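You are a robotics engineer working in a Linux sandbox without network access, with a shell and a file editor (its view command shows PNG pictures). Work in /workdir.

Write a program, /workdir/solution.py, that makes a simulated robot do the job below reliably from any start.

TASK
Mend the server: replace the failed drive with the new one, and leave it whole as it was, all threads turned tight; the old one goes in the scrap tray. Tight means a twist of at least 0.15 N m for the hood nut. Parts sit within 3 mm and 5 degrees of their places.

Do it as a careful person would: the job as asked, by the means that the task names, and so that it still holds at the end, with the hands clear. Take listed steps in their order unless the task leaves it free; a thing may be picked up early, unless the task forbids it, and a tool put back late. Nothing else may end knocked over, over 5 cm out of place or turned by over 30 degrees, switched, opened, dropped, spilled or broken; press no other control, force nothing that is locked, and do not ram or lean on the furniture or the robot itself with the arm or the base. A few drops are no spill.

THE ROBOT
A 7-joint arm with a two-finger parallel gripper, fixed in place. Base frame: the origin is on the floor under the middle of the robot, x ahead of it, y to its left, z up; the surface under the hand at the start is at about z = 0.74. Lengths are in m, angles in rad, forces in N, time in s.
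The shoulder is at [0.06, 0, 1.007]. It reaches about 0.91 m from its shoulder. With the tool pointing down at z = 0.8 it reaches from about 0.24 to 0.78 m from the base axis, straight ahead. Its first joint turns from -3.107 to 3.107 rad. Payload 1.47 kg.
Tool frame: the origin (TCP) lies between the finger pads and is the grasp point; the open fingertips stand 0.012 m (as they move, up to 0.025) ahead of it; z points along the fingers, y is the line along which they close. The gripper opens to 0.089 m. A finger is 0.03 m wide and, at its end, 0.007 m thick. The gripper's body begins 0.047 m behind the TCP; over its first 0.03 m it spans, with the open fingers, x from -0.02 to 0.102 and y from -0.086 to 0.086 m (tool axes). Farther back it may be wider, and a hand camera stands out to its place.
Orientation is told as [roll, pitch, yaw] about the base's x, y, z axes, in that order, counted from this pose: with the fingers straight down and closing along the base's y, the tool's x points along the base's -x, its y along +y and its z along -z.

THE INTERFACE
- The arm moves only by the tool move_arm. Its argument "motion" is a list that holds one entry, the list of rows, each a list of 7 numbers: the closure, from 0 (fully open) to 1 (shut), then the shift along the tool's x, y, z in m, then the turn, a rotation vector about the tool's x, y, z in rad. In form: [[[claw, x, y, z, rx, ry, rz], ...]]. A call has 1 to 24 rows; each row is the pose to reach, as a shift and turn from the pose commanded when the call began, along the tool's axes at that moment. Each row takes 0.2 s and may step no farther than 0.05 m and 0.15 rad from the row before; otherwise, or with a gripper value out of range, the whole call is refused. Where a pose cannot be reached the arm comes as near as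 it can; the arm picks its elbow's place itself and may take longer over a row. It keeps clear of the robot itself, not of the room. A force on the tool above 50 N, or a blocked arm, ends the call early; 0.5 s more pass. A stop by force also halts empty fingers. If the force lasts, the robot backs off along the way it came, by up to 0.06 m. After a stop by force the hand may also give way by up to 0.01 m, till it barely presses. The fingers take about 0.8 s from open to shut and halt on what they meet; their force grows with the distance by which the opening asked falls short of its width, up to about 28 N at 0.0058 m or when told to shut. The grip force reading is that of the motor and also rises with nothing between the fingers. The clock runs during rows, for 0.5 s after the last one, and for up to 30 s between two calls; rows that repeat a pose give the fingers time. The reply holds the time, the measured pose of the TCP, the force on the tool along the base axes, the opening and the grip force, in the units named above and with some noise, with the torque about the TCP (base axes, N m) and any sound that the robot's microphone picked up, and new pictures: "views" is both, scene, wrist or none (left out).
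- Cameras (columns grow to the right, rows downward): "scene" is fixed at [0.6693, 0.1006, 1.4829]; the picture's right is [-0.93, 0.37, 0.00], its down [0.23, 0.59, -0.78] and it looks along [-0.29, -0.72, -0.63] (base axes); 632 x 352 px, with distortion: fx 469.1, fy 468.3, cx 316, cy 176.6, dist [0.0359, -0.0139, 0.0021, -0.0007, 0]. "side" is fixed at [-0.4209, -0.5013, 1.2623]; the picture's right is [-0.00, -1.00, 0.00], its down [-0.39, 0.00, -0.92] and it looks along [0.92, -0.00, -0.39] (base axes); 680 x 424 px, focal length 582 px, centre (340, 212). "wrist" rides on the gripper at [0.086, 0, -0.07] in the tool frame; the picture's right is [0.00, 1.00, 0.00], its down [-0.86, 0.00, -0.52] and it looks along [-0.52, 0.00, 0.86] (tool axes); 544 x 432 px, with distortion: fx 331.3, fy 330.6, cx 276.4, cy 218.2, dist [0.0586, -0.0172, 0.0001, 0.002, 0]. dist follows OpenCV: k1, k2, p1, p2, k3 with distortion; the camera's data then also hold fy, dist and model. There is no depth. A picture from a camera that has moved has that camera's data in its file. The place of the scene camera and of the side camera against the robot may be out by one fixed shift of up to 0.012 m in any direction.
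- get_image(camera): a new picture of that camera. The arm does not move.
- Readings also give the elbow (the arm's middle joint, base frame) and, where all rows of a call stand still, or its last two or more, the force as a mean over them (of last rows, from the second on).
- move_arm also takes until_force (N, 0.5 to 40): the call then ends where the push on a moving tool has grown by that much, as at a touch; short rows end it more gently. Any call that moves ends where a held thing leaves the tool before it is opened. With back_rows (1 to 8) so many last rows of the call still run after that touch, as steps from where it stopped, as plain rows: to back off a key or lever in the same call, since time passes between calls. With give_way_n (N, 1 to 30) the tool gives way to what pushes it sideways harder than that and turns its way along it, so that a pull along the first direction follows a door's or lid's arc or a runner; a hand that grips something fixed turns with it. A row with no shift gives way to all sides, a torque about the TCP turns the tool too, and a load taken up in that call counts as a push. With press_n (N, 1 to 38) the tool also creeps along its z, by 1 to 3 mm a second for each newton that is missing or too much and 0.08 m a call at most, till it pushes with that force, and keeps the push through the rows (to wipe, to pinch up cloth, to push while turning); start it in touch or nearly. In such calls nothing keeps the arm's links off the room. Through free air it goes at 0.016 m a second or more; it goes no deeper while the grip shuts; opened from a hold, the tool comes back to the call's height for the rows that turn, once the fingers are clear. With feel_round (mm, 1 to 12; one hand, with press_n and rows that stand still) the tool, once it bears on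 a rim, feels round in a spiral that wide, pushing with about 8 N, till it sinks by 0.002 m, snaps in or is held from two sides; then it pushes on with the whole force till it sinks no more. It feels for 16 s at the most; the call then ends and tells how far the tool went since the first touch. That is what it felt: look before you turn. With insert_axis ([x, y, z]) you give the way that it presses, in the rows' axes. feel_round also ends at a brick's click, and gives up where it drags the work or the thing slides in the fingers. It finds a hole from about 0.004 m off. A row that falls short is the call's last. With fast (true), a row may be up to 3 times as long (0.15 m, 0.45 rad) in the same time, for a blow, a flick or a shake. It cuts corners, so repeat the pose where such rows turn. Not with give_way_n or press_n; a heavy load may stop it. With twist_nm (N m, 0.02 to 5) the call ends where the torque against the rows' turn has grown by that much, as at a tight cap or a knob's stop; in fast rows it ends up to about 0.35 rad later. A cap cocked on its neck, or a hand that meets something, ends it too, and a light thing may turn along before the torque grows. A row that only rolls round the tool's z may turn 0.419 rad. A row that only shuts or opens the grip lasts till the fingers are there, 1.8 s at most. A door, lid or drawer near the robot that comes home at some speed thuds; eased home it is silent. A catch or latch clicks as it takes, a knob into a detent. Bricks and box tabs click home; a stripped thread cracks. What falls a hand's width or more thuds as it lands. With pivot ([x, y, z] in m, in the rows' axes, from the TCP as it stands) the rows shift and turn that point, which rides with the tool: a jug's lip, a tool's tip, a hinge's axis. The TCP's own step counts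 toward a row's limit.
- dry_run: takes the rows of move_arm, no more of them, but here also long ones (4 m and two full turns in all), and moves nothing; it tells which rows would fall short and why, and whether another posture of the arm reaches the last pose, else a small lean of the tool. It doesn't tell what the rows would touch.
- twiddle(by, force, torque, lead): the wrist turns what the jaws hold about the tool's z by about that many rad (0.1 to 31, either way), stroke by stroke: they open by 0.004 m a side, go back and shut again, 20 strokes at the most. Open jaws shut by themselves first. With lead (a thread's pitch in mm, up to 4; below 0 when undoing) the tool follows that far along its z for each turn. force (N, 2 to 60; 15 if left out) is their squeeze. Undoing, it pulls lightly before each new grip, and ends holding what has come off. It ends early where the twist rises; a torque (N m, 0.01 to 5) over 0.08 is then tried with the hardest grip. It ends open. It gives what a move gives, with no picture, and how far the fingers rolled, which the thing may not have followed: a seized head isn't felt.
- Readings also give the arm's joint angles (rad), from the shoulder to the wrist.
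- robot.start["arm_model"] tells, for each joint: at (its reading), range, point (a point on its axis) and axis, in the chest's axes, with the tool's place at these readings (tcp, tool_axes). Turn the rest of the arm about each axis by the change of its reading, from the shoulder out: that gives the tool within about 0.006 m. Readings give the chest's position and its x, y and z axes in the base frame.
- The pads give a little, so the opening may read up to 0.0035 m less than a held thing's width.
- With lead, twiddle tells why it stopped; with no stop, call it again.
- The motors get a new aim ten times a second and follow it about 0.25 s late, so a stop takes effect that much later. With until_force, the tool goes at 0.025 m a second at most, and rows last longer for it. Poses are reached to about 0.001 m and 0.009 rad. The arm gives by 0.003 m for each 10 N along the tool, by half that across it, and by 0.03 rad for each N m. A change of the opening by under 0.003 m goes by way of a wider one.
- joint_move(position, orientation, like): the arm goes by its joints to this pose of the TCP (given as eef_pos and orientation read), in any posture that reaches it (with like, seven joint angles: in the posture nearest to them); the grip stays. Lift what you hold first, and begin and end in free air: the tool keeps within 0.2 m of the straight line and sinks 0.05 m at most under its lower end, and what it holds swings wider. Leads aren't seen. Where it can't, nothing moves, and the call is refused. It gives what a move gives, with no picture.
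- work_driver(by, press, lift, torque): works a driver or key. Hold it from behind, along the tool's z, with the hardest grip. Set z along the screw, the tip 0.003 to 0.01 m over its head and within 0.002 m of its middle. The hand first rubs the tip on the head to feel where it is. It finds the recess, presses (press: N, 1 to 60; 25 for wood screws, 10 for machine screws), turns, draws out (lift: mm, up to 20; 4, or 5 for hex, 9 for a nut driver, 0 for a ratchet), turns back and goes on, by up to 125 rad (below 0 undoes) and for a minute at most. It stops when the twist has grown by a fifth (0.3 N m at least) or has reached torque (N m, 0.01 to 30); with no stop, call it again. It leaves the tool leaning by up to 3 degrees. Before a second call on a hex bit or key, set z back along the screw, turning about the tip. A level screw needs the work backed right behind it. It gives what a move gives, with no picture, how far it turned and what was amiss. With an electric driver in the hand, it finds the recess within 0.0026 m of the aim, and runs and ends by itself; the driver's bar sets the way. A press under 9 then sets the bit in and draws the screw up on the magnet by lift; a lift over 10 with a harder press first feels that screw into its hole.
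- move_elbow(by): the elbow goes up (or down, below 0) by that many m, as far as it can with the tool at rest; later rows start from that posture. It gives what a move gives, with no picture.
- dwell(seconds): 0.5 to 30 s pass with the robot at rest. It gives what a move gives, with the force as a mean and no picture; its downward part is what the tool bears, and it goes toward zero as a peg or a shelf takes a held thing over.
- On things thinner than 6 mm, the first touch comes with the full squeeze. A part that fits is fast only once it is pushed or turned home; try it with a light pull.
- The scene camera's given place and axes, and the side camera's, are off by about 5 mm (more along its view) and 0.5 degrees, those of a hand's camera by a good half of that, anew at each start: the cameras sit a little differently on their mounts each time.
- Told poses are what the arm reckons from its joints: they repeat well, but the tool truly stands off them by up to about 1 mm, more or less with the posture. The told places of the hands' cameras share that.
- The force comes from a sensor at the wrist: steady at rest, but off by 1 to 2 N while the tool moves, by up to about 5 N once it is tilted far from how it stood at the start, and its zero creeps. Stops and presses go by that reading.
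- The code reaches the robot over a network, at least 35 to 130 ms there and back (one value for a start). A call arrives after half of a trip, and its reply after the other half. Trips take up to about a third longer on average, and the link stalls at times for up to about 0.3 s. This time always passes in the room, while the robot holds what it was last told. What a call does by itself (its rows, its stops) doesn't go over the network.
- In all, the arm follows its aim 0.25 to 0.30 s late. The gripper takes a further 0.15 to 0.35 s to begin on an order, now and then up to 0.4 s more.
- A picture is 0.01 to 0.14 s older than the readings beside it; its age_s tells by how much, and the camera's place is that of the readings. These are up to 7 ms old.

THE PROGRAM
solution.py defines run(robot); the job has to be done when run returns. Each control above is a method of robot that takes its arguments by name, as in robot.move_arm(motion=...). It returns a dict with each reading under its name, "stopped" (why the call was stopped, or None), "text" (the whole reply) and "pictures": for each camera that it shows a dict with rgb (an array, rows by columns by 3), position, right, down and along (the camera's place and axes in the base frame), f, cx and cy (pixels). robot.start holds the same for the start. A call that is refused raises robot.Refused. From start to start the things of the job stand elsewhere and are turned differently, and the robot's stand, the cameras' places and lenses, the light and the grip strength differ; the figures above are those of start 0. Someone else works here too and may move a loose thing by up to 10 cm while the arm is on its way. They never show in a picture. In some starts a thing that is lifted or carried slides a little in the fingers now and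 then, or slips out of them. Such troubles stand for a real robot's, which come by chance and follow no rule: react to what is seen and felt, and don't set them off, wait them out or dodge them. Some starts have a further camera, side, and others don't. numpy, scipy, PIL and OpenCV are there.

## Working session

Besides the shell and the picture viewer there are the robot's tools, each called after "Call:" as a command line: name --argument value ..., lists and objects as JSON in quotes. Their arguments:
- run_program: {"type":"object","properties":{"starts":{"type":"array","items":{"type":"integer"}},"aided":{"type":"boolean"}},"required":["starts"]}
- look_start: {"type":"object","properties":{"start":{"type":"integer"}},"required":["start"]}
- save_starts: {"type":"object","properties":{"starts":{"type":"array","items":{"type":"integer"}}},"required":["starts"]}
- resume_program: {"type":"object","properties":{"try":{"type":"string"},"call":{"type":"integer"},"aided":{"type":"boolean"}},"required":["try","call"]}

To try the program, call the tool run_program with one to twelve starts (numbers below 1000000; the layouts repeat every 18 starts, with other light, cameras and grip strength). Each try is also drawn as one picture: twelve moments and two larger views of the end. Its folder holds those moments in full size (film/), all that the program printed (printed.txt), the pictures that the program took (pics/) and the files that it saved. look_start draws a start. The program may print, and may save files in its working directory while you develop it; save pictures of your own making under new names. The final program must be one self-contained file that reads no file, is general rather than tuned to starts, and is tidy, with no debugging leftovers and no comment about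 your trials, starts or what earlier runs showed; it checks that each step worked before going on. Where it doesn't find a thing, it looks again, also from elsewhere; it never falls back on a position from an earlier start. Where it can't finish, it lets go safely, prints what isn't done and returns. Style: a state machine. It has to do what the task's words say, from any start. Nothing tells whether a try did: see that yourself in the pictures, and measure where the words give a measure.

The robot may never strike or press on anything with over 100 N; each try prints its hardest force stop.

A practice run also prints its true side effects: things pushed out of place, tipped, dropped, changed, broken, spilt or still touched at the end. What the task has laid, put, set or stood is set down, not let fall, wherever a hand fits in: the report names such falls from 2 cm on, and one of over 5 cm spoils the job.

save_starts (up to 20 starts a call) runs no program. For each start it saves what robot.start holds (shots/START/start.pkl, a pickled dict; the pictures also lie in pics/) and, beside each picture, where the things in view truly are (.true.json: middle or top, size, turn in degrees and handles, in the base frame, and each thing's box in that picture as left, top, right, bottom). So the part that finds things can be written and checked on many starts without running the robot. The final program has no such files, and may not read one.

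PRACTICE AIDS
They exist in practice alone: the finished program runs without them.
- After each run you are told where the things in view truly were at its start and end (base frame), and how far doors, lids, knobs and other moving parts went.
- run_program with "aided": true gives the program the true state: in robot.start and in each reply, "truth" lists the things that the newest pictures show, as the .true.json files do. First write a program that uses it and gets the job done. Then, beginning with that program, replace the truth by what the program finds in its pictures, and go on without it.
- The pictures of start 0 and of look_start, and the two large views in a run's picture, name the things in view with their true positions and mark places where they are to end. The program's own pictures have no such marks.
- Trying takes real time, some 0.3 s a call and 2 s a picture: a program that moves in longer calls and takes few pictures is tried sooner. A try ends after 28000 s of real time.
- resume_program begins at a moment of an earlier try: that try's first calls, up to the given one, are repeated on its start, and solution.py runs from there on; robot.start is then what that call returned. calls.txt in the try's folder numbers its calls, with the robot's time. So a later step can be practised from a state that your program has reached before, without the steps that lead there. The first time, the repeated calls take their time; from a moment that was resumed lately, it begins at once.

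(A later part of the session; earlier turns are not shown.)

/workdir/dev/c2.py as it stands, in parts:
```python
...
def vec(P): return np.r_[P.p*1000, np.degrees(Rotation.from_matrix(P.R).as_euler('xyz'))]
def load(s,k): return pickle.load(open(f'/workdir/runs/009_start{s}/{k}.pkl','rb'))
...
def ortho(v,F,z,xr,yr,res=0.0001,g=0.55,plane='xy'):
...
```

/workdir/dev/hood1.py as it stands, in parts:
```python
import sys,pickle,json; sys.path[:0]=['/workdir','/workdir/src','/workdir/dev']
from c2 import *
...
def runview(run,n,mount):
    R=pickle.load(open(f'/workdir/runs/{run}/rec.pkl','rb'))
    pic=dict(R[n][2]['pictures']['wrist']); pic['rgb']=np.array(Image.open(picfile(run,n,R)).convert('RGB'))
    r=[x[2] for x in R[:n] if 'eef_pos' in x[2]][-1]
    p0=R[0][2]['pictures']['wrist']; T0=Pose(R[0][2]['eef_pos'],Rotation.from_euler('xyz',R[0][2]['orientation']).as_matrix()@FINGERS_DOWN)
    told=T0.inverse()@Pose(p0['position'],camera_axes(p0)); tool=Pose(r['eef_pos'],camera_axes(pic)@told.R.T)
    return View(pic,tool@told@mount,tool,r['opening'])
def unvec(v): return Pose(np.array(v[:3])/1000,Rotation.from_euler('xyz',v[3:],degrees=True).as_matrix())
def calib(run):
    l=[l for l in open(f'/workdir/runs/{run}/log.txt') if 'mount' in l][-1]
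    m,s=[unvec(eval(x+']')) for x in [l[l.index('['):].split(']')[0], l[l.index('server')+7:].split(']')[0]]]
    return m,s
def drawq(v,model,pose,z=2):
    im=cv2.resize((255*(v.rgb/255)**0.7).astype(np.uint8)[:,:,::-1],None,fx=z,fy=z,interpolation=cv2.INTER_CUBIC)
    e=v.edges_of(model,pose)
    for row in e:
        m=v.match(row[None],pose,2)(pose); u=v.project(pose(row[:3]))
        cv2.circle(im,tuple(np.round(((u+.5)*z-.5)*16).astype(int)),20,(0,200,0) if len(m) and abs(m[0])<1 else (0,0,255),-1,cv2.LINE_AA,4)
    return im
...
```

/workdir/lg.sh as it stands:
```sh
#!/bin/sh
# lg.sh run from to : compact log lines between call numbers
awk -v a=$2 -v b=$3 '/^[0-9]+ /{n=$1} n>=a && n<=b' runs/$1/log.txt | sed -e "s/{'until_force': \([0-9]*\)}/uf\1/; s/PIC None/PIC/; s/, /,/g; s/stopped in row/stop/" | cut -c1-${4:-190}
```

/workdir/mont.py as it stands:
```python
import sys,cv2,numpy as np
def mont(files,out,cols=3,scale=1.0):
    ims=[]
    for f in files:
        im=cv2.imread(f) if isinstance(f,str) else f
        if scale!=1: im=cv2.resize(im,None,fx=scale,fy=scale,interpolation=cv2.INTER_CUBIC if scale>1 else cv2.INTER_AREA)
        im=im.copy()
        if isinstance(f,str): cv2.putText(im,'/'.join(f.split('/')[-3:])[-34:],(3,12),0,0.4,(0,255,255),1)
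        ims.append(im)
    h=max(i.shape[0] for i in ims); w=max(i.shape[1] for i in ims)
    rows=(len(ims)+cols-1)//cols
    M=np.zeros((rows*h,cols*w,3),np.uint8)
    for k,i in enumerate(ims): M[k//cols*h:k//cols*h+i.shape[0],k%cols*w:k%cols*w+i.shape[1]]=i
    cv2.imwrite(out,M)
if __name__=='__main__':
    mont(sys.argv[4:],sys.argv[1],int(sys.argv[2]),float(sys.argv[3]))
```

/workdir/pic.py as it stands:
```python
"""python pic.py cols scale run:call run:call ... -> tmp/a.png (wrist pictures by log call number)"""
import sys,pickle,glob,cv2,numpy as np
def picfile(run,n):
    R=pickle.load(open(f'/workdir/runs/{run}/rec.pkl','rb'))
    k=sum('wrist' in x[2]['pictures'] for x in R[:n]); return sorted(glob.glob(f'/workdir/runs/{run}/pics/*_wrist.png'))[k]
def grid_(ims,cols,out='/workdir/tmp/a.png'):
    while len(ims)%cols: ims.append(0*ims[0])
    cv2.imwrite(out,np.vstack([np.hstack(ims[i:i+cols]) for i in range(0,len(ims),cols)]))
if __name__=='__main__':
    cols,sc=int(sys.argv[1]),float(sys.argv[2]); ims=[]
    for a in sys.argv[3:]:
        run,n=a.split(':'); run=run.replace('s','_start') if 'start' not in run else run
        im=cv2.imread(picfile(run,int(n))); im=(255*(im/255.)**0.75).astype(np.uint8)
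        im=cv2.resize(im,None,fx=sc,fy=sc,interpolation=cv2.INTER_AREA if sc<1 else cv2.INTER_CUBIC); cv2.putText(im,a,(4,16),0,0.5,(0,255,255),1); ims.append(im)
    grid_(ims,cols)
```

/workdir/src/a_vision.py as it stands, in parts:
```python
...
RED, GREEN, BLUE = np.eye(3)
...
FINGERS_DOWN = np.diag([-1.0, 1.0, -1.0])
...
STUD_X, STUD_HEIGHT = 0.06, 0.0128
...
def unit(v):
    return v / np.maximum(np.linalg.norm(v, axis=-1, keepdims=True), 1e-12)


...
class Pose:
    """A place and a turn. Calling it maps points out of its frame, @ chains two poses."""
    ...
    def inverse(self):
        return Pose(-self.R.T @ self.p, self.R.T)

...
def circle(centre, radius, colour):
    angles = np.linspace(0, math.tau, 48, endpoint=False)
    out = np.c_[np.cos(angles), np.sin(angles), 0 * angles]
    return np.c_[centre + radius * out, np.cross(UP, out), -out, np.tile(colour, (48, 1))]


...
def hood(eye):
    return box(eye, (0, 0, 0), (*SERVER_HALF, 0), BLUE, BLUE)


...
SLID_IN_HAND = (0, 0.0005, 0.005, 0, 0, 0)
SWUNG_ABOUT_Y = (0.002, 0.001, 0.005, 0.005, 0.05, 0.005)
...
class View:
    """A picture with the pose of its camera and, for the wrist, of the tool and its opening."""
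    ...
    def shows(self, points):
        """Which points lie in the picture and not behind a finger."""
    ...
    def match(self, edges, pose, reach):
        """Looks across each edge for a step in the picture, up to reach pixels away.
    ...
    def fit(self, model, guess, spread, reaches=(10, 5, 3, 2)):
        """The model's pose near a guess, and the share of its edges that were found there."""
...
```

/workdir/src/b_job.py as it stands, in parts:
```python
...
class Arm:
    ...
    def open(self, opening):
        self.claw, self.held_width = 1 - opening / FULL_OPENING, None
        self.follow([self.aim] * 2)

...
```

View /workdir/tmp/a.png

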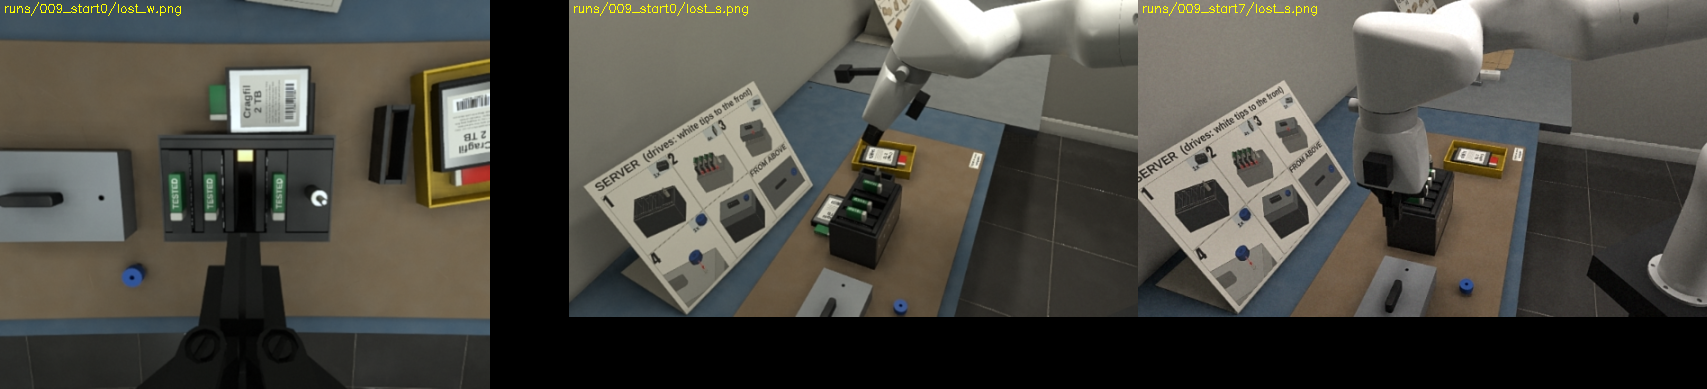

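```bash
cd /workdir && ./lg.sh 013_start104 134 148 140; cat > dev/h2.py <<'E'
import sys; sys.path[:0]=['/workdir/dev']
from hood1 import *
from pic import grid_
run='013_start104'; m,S=calib(run); ims=[]
L=open(f'/workdir/runs/{run}/log.txt').read().split('\n')
k=L.index('== fit_hood')
for i in range(k,k+20):
    if 'see hood' in L[i]:
        n=int(L[i-1].split()[0]); g=S@unvec(eval(L[i][L[i].index('['):L[i].index(']')+1]))
        v=runview(run,n,m); P,q=v.fit(hood,g,(.005,.005,.005,.05,.05,.05)); print(n,vec(S.inverse()@P),q); ims.append(drawq(v,hood,P,1.1))
grid_(ims,3)
E
python dev/h2.py
```

```text
134 move 2  411.7 [0.5516,-0.2332,0.8177] [0.0,-0.002,0.782] F [-0.59,0.32,0.46] w 0.014 J [-1.0,0.5,0.7,2.2] 
135 move 13  415.0 [0.5512,-0.2331,0.9934] [0.0,-0.002,0.782] F [-0.1,0.0,-2.3] w 0.014 J [-1.1,0.3,0.7,2.1] 
== fit_hood
136 move 8  417.3 [0.4088,-0.4031,0.9939] [-0.004,0.002,0.782] F [-0.1,-0.2,-2.2] w 0.014 J [-1.4,0.2,0.6,1.6] 
137 move 2  418.4 [0.4093,-0.4035,0.9778] [-0.004,0.002,0.782] F [-0.3,0.3,-2.3] w 0.014 J [-1.4,0.2,0.6,1.6] 
138 PIC
   see hood 0.85 [1.8,-0.0,61.5,0.2,0.3,0.0] other 0.00 tool [6.5,0.4,26.3]
139 move 8 uf4 420.9 [0.4108,-0.402,0.9438] [-0.002,0.014,0.782] F [-0.3,-0.2,-2.5] w 0.014 J [-1.4,0.3,0.6,1.6] 
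140 move 3 uf4 422.1 [0.411,-0.4021,0.9384] [-0.002,0.014,0.782] F [-0.1,-0.2,-2.3] w 0.014 J [-1.4,0.3,0.6,1.7] 
141 move 2 uf4 423.2 [0.4111,-0.4025,0.9357] [0.003,0.007,0.782] F [-0.1,0.1,-2.2] w 0.014 J [-1.4,0.3,0.6,1.6] 
142 move 14 uf5 425.1 [0.4099,-0.4024,0.9292] [0.004,0.019,0.78] F [-1.4,-0.9,-2.4] w 0.014 J [-1.4,0.3,0.6,1.7] stop 6: FORCE
143 move 11 uf5 426.9 [0.4099,-0.4029,0.9232] [-0.004,0.005,0.773] F [-2.5,-2.6,-3.0] w 0.014 J [-1.4,0.3,0.6,1.7] stop 5: FORCE
144 move 8 uf5 428.4 [0.4097,-0.4026,0.9201] [0.0,0.005,0.78] F [-3.2,-0.6,-2.2] w 0.014 J [-1.4,0.3,0.6,1.6] stop 5: FORCE
145 move 6 uf5 429.8 [0.4097,-0.4026,0.9187] [0.0,0.012,0.78] F [-2.2,-1.6,-2.8] w 0.014 J [-1.4,0.3,0.6,1.7] stop 4: FORCE
146 move 6 uf5 431.0 [0.4097,-0.4026,0.9187] [0.0,0.012,0.78] F [-3.0,-1.6,-2.3] w 0.014 J [-1.4,0.3,0.6,1.7] stop 3: FORCE
147 PIC
   see hood 0.87 [1.6,-0.6,2.5,-0.0,-0.1,0.0] other 0.00 tool [6.9,0.5,26.2]
148 move 2  432.6 [0.4117,-0.4016,0.9184] [0.002,0.012,0.78] F [-0.86,-0.38,-0.29] w 0.0295 J [-1.4,0.3,0.6,1.7] 
138 [ 2.39  0.59 61.51  0.06  0.44  0.07] 0.8469387755102041
147 [ 1.94 -0.08  2.54 -0.05 -0.01  0.1 ] 0.8787878787878788
150 [-0.01  0.48  0.59  0.17  0.21 -0.06] 0.9932885906040269
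```

View /workdir/tmp/a.png

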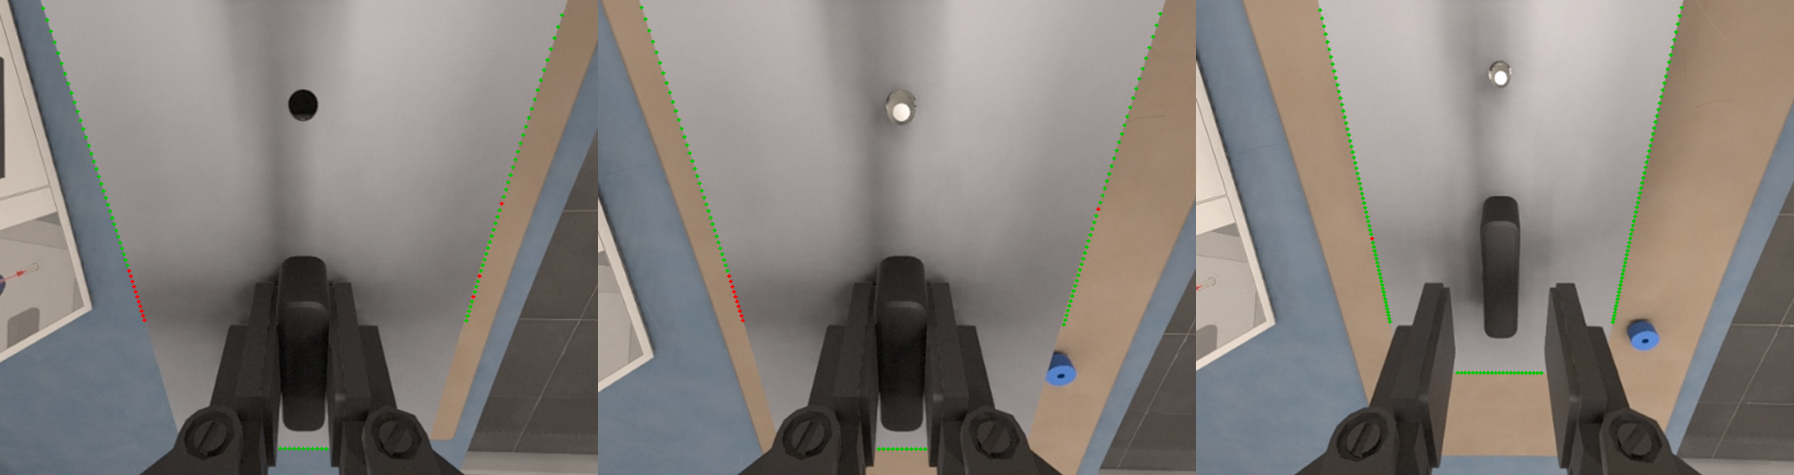

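```bash
cd /workdir && python - <<'E'
import pickle,glob,numpy as np,sys,cv2
sys.path[:0]=['src','dev']
from hood1 import *
fs=[]
for f in sorted(glob.glob('shots/*/start.pkl')): p=pickle.load(open(f,'rb'))['pictures']['wrist']; fs.append(round(p['f']))
for f in sorted(glob.glob('runs/013*/rec.pkl')): p=pickle.load(open(f,'rb'))[0][2]['pictures']['wrist']; fs.append(round(p['f']))
print(sorted(fs))
# hand shape from start pictures: ortho views in the tool's xz and yz planes
ims=[]; cand=[]
for f in sorted(glob.glob('shots/*/start.pkl')):
    d=pickle.load(open(f,'rb')); T=Pose(d['eef_pos'],Rotation.from_euler('xyz',d['orientation']).as_matrix()@FINGERS_DOWN)
    for n,p in d['pictures'].items():
        if n=='wrist': continue
        v=View(p); e=T.inverse()(v.camera.p)-(0,0,-.07); 
        if v.shows(T(np.array([[0,0,.02],[0,0,-.2],[.1,0,-.07]]))).all(): cand.append((f,n,np.round(unit(e),2),round(np.linalg.norm(e),2),v,T))
for c in cand: print(c[:4])
bx=max(cand,key=lambda c:abs(c[2][0])); by=max(cand,key=lambda c:abs(c[2][1]))
F=Pose((0,0,0),np.diag([1,-1,-1]))
a=ortho(by[4],by[5]@F,0,(-.1,.14),(-.04,.26),0.0004,0.6,'xz'); b=ortho(bx[4],bx[5]@F,0,(-.12,.12),(-.04,.26),0.0004,0.6,'yz')
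print(by[:4],bx[:4]); cv2.imwrite('tmp/a.png',np.hstack([a,b]))
E
```

```text
[331, 331, 331, 331, 331, 331, 331, 331, 331, 331, 331, 331, 331, 331, 331, 331, 331, 331, 331, 331, 331, 331, 331, 331, 331, 331, 331, 331, 331, 331]
('shots/0/start.pkl', 'scene', array([-0.51,  0.56, -0.66]), np.float64(0.54))
('shots/1/start.pkl', 'scene', array([-0.6 ,  0.61, -0.52]), np.float64(0.73))
('shots/12/start.pkl', 'scene', array([ 0.42, -0.26, -0.87]), np.float64(0.53))
('shots/12/start.pkl', 'side', array([-0.37,  0.91, -0.19]), np.float64(1.13))
('shots/17/start.pkl', 'side', array([-0.51,  0.86, -0.11]), np.float64(0.89))
('shots/3/start.pkl', 'scene', array([ 0.88, -0.24, -0.4 ]), np.float64(1.0))
('shots/5/start.pkl', 'scene', array([ 0.47, -0.29, -0.83]), np.float64(0.88))
('shots/6/start.pkl', 'side', array([ 0.98, -0.2 ,  0.02]), np.float64(1.11))
('shots/7/start.pkl', 'scene', array([-0.74,  0.5 , -0.45]), np.float64(0.54))
('shots/8/start.pkl', 'side', array([ 0.85, -0.52, -0.1 ]), np.float64(1.22))
('shots/9/start.pkl', 'scene', array([ 0.74, -0.39, -0.55]), np.float64(1.21))
('shots/12/start.pkl', 'side', array([-0.37,  0.91, -0.19]), np.float64(1.13)) ('shots/6/start.pkl', 'side', array([ 0.98, -0.2 ,  0.02]), np.float64(1.11))
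```

View /workdir/tmp/a.png

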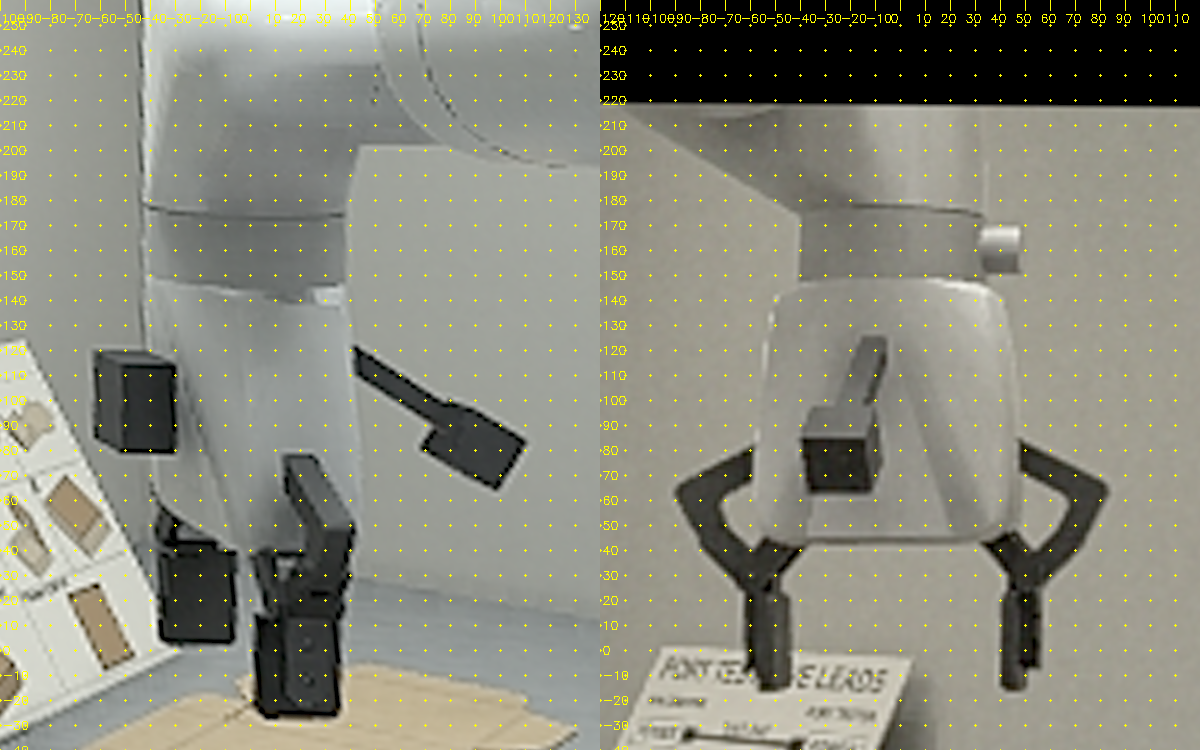

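```bash
cd /workdir && cp -r src tmp/src_v1 && cat > dev/h3.py <<'E'
import sys; sys.path[:0]=['/workdir/dev']
from hood1 import *
# hole radius and nut edge quality in the hand
for s in (104,106,107,108,109,110,111):
    run=f'013_start{s}'; m,S=calib(run); L=open(f'/workdir/runs/{run}/log.txt').read().split('\n'); k=L.index('== fit_hood')
    i=[i for i in range(k,k+20) if 'see hood' in L[i]][0]
    n=int(L[i-1].split()[0]); g=S@unvec(eval(L[i][L[i].index('['):L[i].index(']')+1])); v=runview(run,n,m)
    out=[]
    for r in (.0032,.0034,.0036,.0038):
        P,q=v.fit(lambda e:np.vstack([hood(e),circle((STUD_X,0,0),r,-BLUE)]),g,SWUNG_ABOUT_Y); e=circle((STUD_X,0,0),r,-BLUE)
        out.append('%.1f: q%.2f m%.2f x%.1f'%(r*1e3,q,np.median(v.match(e,P,3)(P)),1e3*(v.tool.inverse()@P).p[0]))
    print(s,out)
ims=[]
for run,n,t in (('013_start104',165,(-0,0,8.6)),('013_start104',173,(0,0,8.6)),('013_start100',30,(0,0,10)),('013_start101',34,(0,0,10))):
    m,S=calib(run); v=runview(run,n,m); g=v.tool@Pose(np.array(t)/1e3,FINGERS_DOWN)
    P,q=v.fit(nut,g,SLID_IN_HAND); P2,q2=v.fit(nut,g,(.003,.003,.005,0,0,0)); print(vec(v.tool.inverse()@P)[:3],q,vec(v.tool.inverse()@P2)[:3],q2)
    ims.append(drawq(v,nut,P,3)[690:1110,600:1020])
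cv2.imwrite('/workdir/tmp/a.png',np.hstack(ims))
E
python dev/h3.py
```

```text
104 ['3.2: q0.67 m0.77 x4.8', '3.4: q0.78 m0.12 x4.5', '3.6: q0.74 m-0.61 x4.5', '3.8: q0.63 m-1.65 x4.1']
106 ['3.2: q0.72 m0.66 x3.7', '3.4: q0.77 m-0.03 x3.6', '3.6: q0.70 m-0.82 x3.4', '3.8: q0.61 m-1.36 x4.0']
107 ['3.2: q0.90 m0.64 x3.5', '3.4: q0.90 m-0.10 x3.5', '3.6: q0.86 m-0.82 x3.5', '3.8: q0.73 m-1.52 x3.5']
108 ['3.2: q0.92 m0.40 x3.9', '3.4: q0.92 m-0.33 x3.9', '3.6: q0.83 m-1.00 x3.9', '3.8: q0.75 m-1.68 x3.9']
109 ['3.2: q0.91 m0.84 x3.9', '3.4: q0.92 m0.09 x3.9', '3.6: q0.91 m-0.60 x3.9', '3.8: q0.76 m-1.34 x3.9']
110 ['3.2: q0.91 m0.69 x4.4', '3.4: q0.91 m-0.08 x4.4', '3.6: q0.88 m-0.82 x4.4', '3.8: q0.74 m-1.55 x4.4']
111 ['3.2: q0.91 m0.74 x4.1', '3.4: q0.92 m0.01 x4.1', '3.6: q0.88 m-0.60 x4.1', '3.8: q0.81 m-1.31 x4.1']
[-0.    0.06  7.4 ] 0.8690476190476191 [-0.37  0.05  7.69] 0.8705882352941177
[0.   0.09 7.58] 0.9146341463414634 [-0.27  0.08  7.82] 0.8902439024390244
[ 0.   -0.19  8.33] 0.9879518072289156 [-0.36 -0.19  8.66] 0.9879518072289156
[ 0.    0.08 10.55] 0.9390243902439024 [0.93 0.1  9.63] 0.9625
```

View /workdir/tmp/a.png

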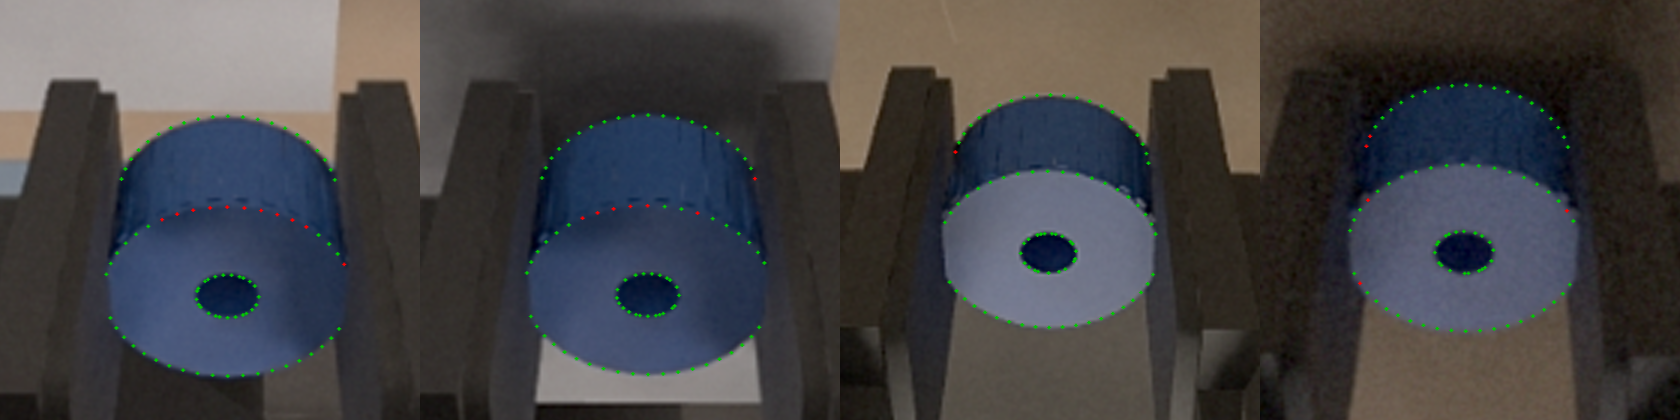

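```bash
cd /workdir && grep -n "'d[0-7]'" dev/aided009.py | cut -c1-190; python mont.py tmp/a.png 4 0.8 runs/009_start5/d1.png runs/009_start5/d2.png runs/009_start5/d3.png runs/009_start5/d4.png runs/009_start5/d5.png runs/009_start5/d6.png runs/009_start9/d5.png runs/009_start9/d6.png
```

```text
165:        a.go(p+Z*0.09,R,claw=0.7); pic('d0')
166:        a.go(p+Z*0.03); pic('d1')
168:        a.go(claw=1,hold=2,tag='grip new'); pic('d2')
170:        a.go(p+Z*0.15-NY*0.04,hold=2,tag='out'); pic('d3'); held(0.01,'new')
174:        a.go(q+Z*0.14,R); pic('d4'); held(0.01,'new')
175:        a.go(q+Z*0.11); pic('d5')
178:        a.go(q-Z*0.008,step=0.001,until_force=12,tag='push'); pic('d6')
180:        a.go(q+Z*0.08,step=0.01); pic('d7')
```

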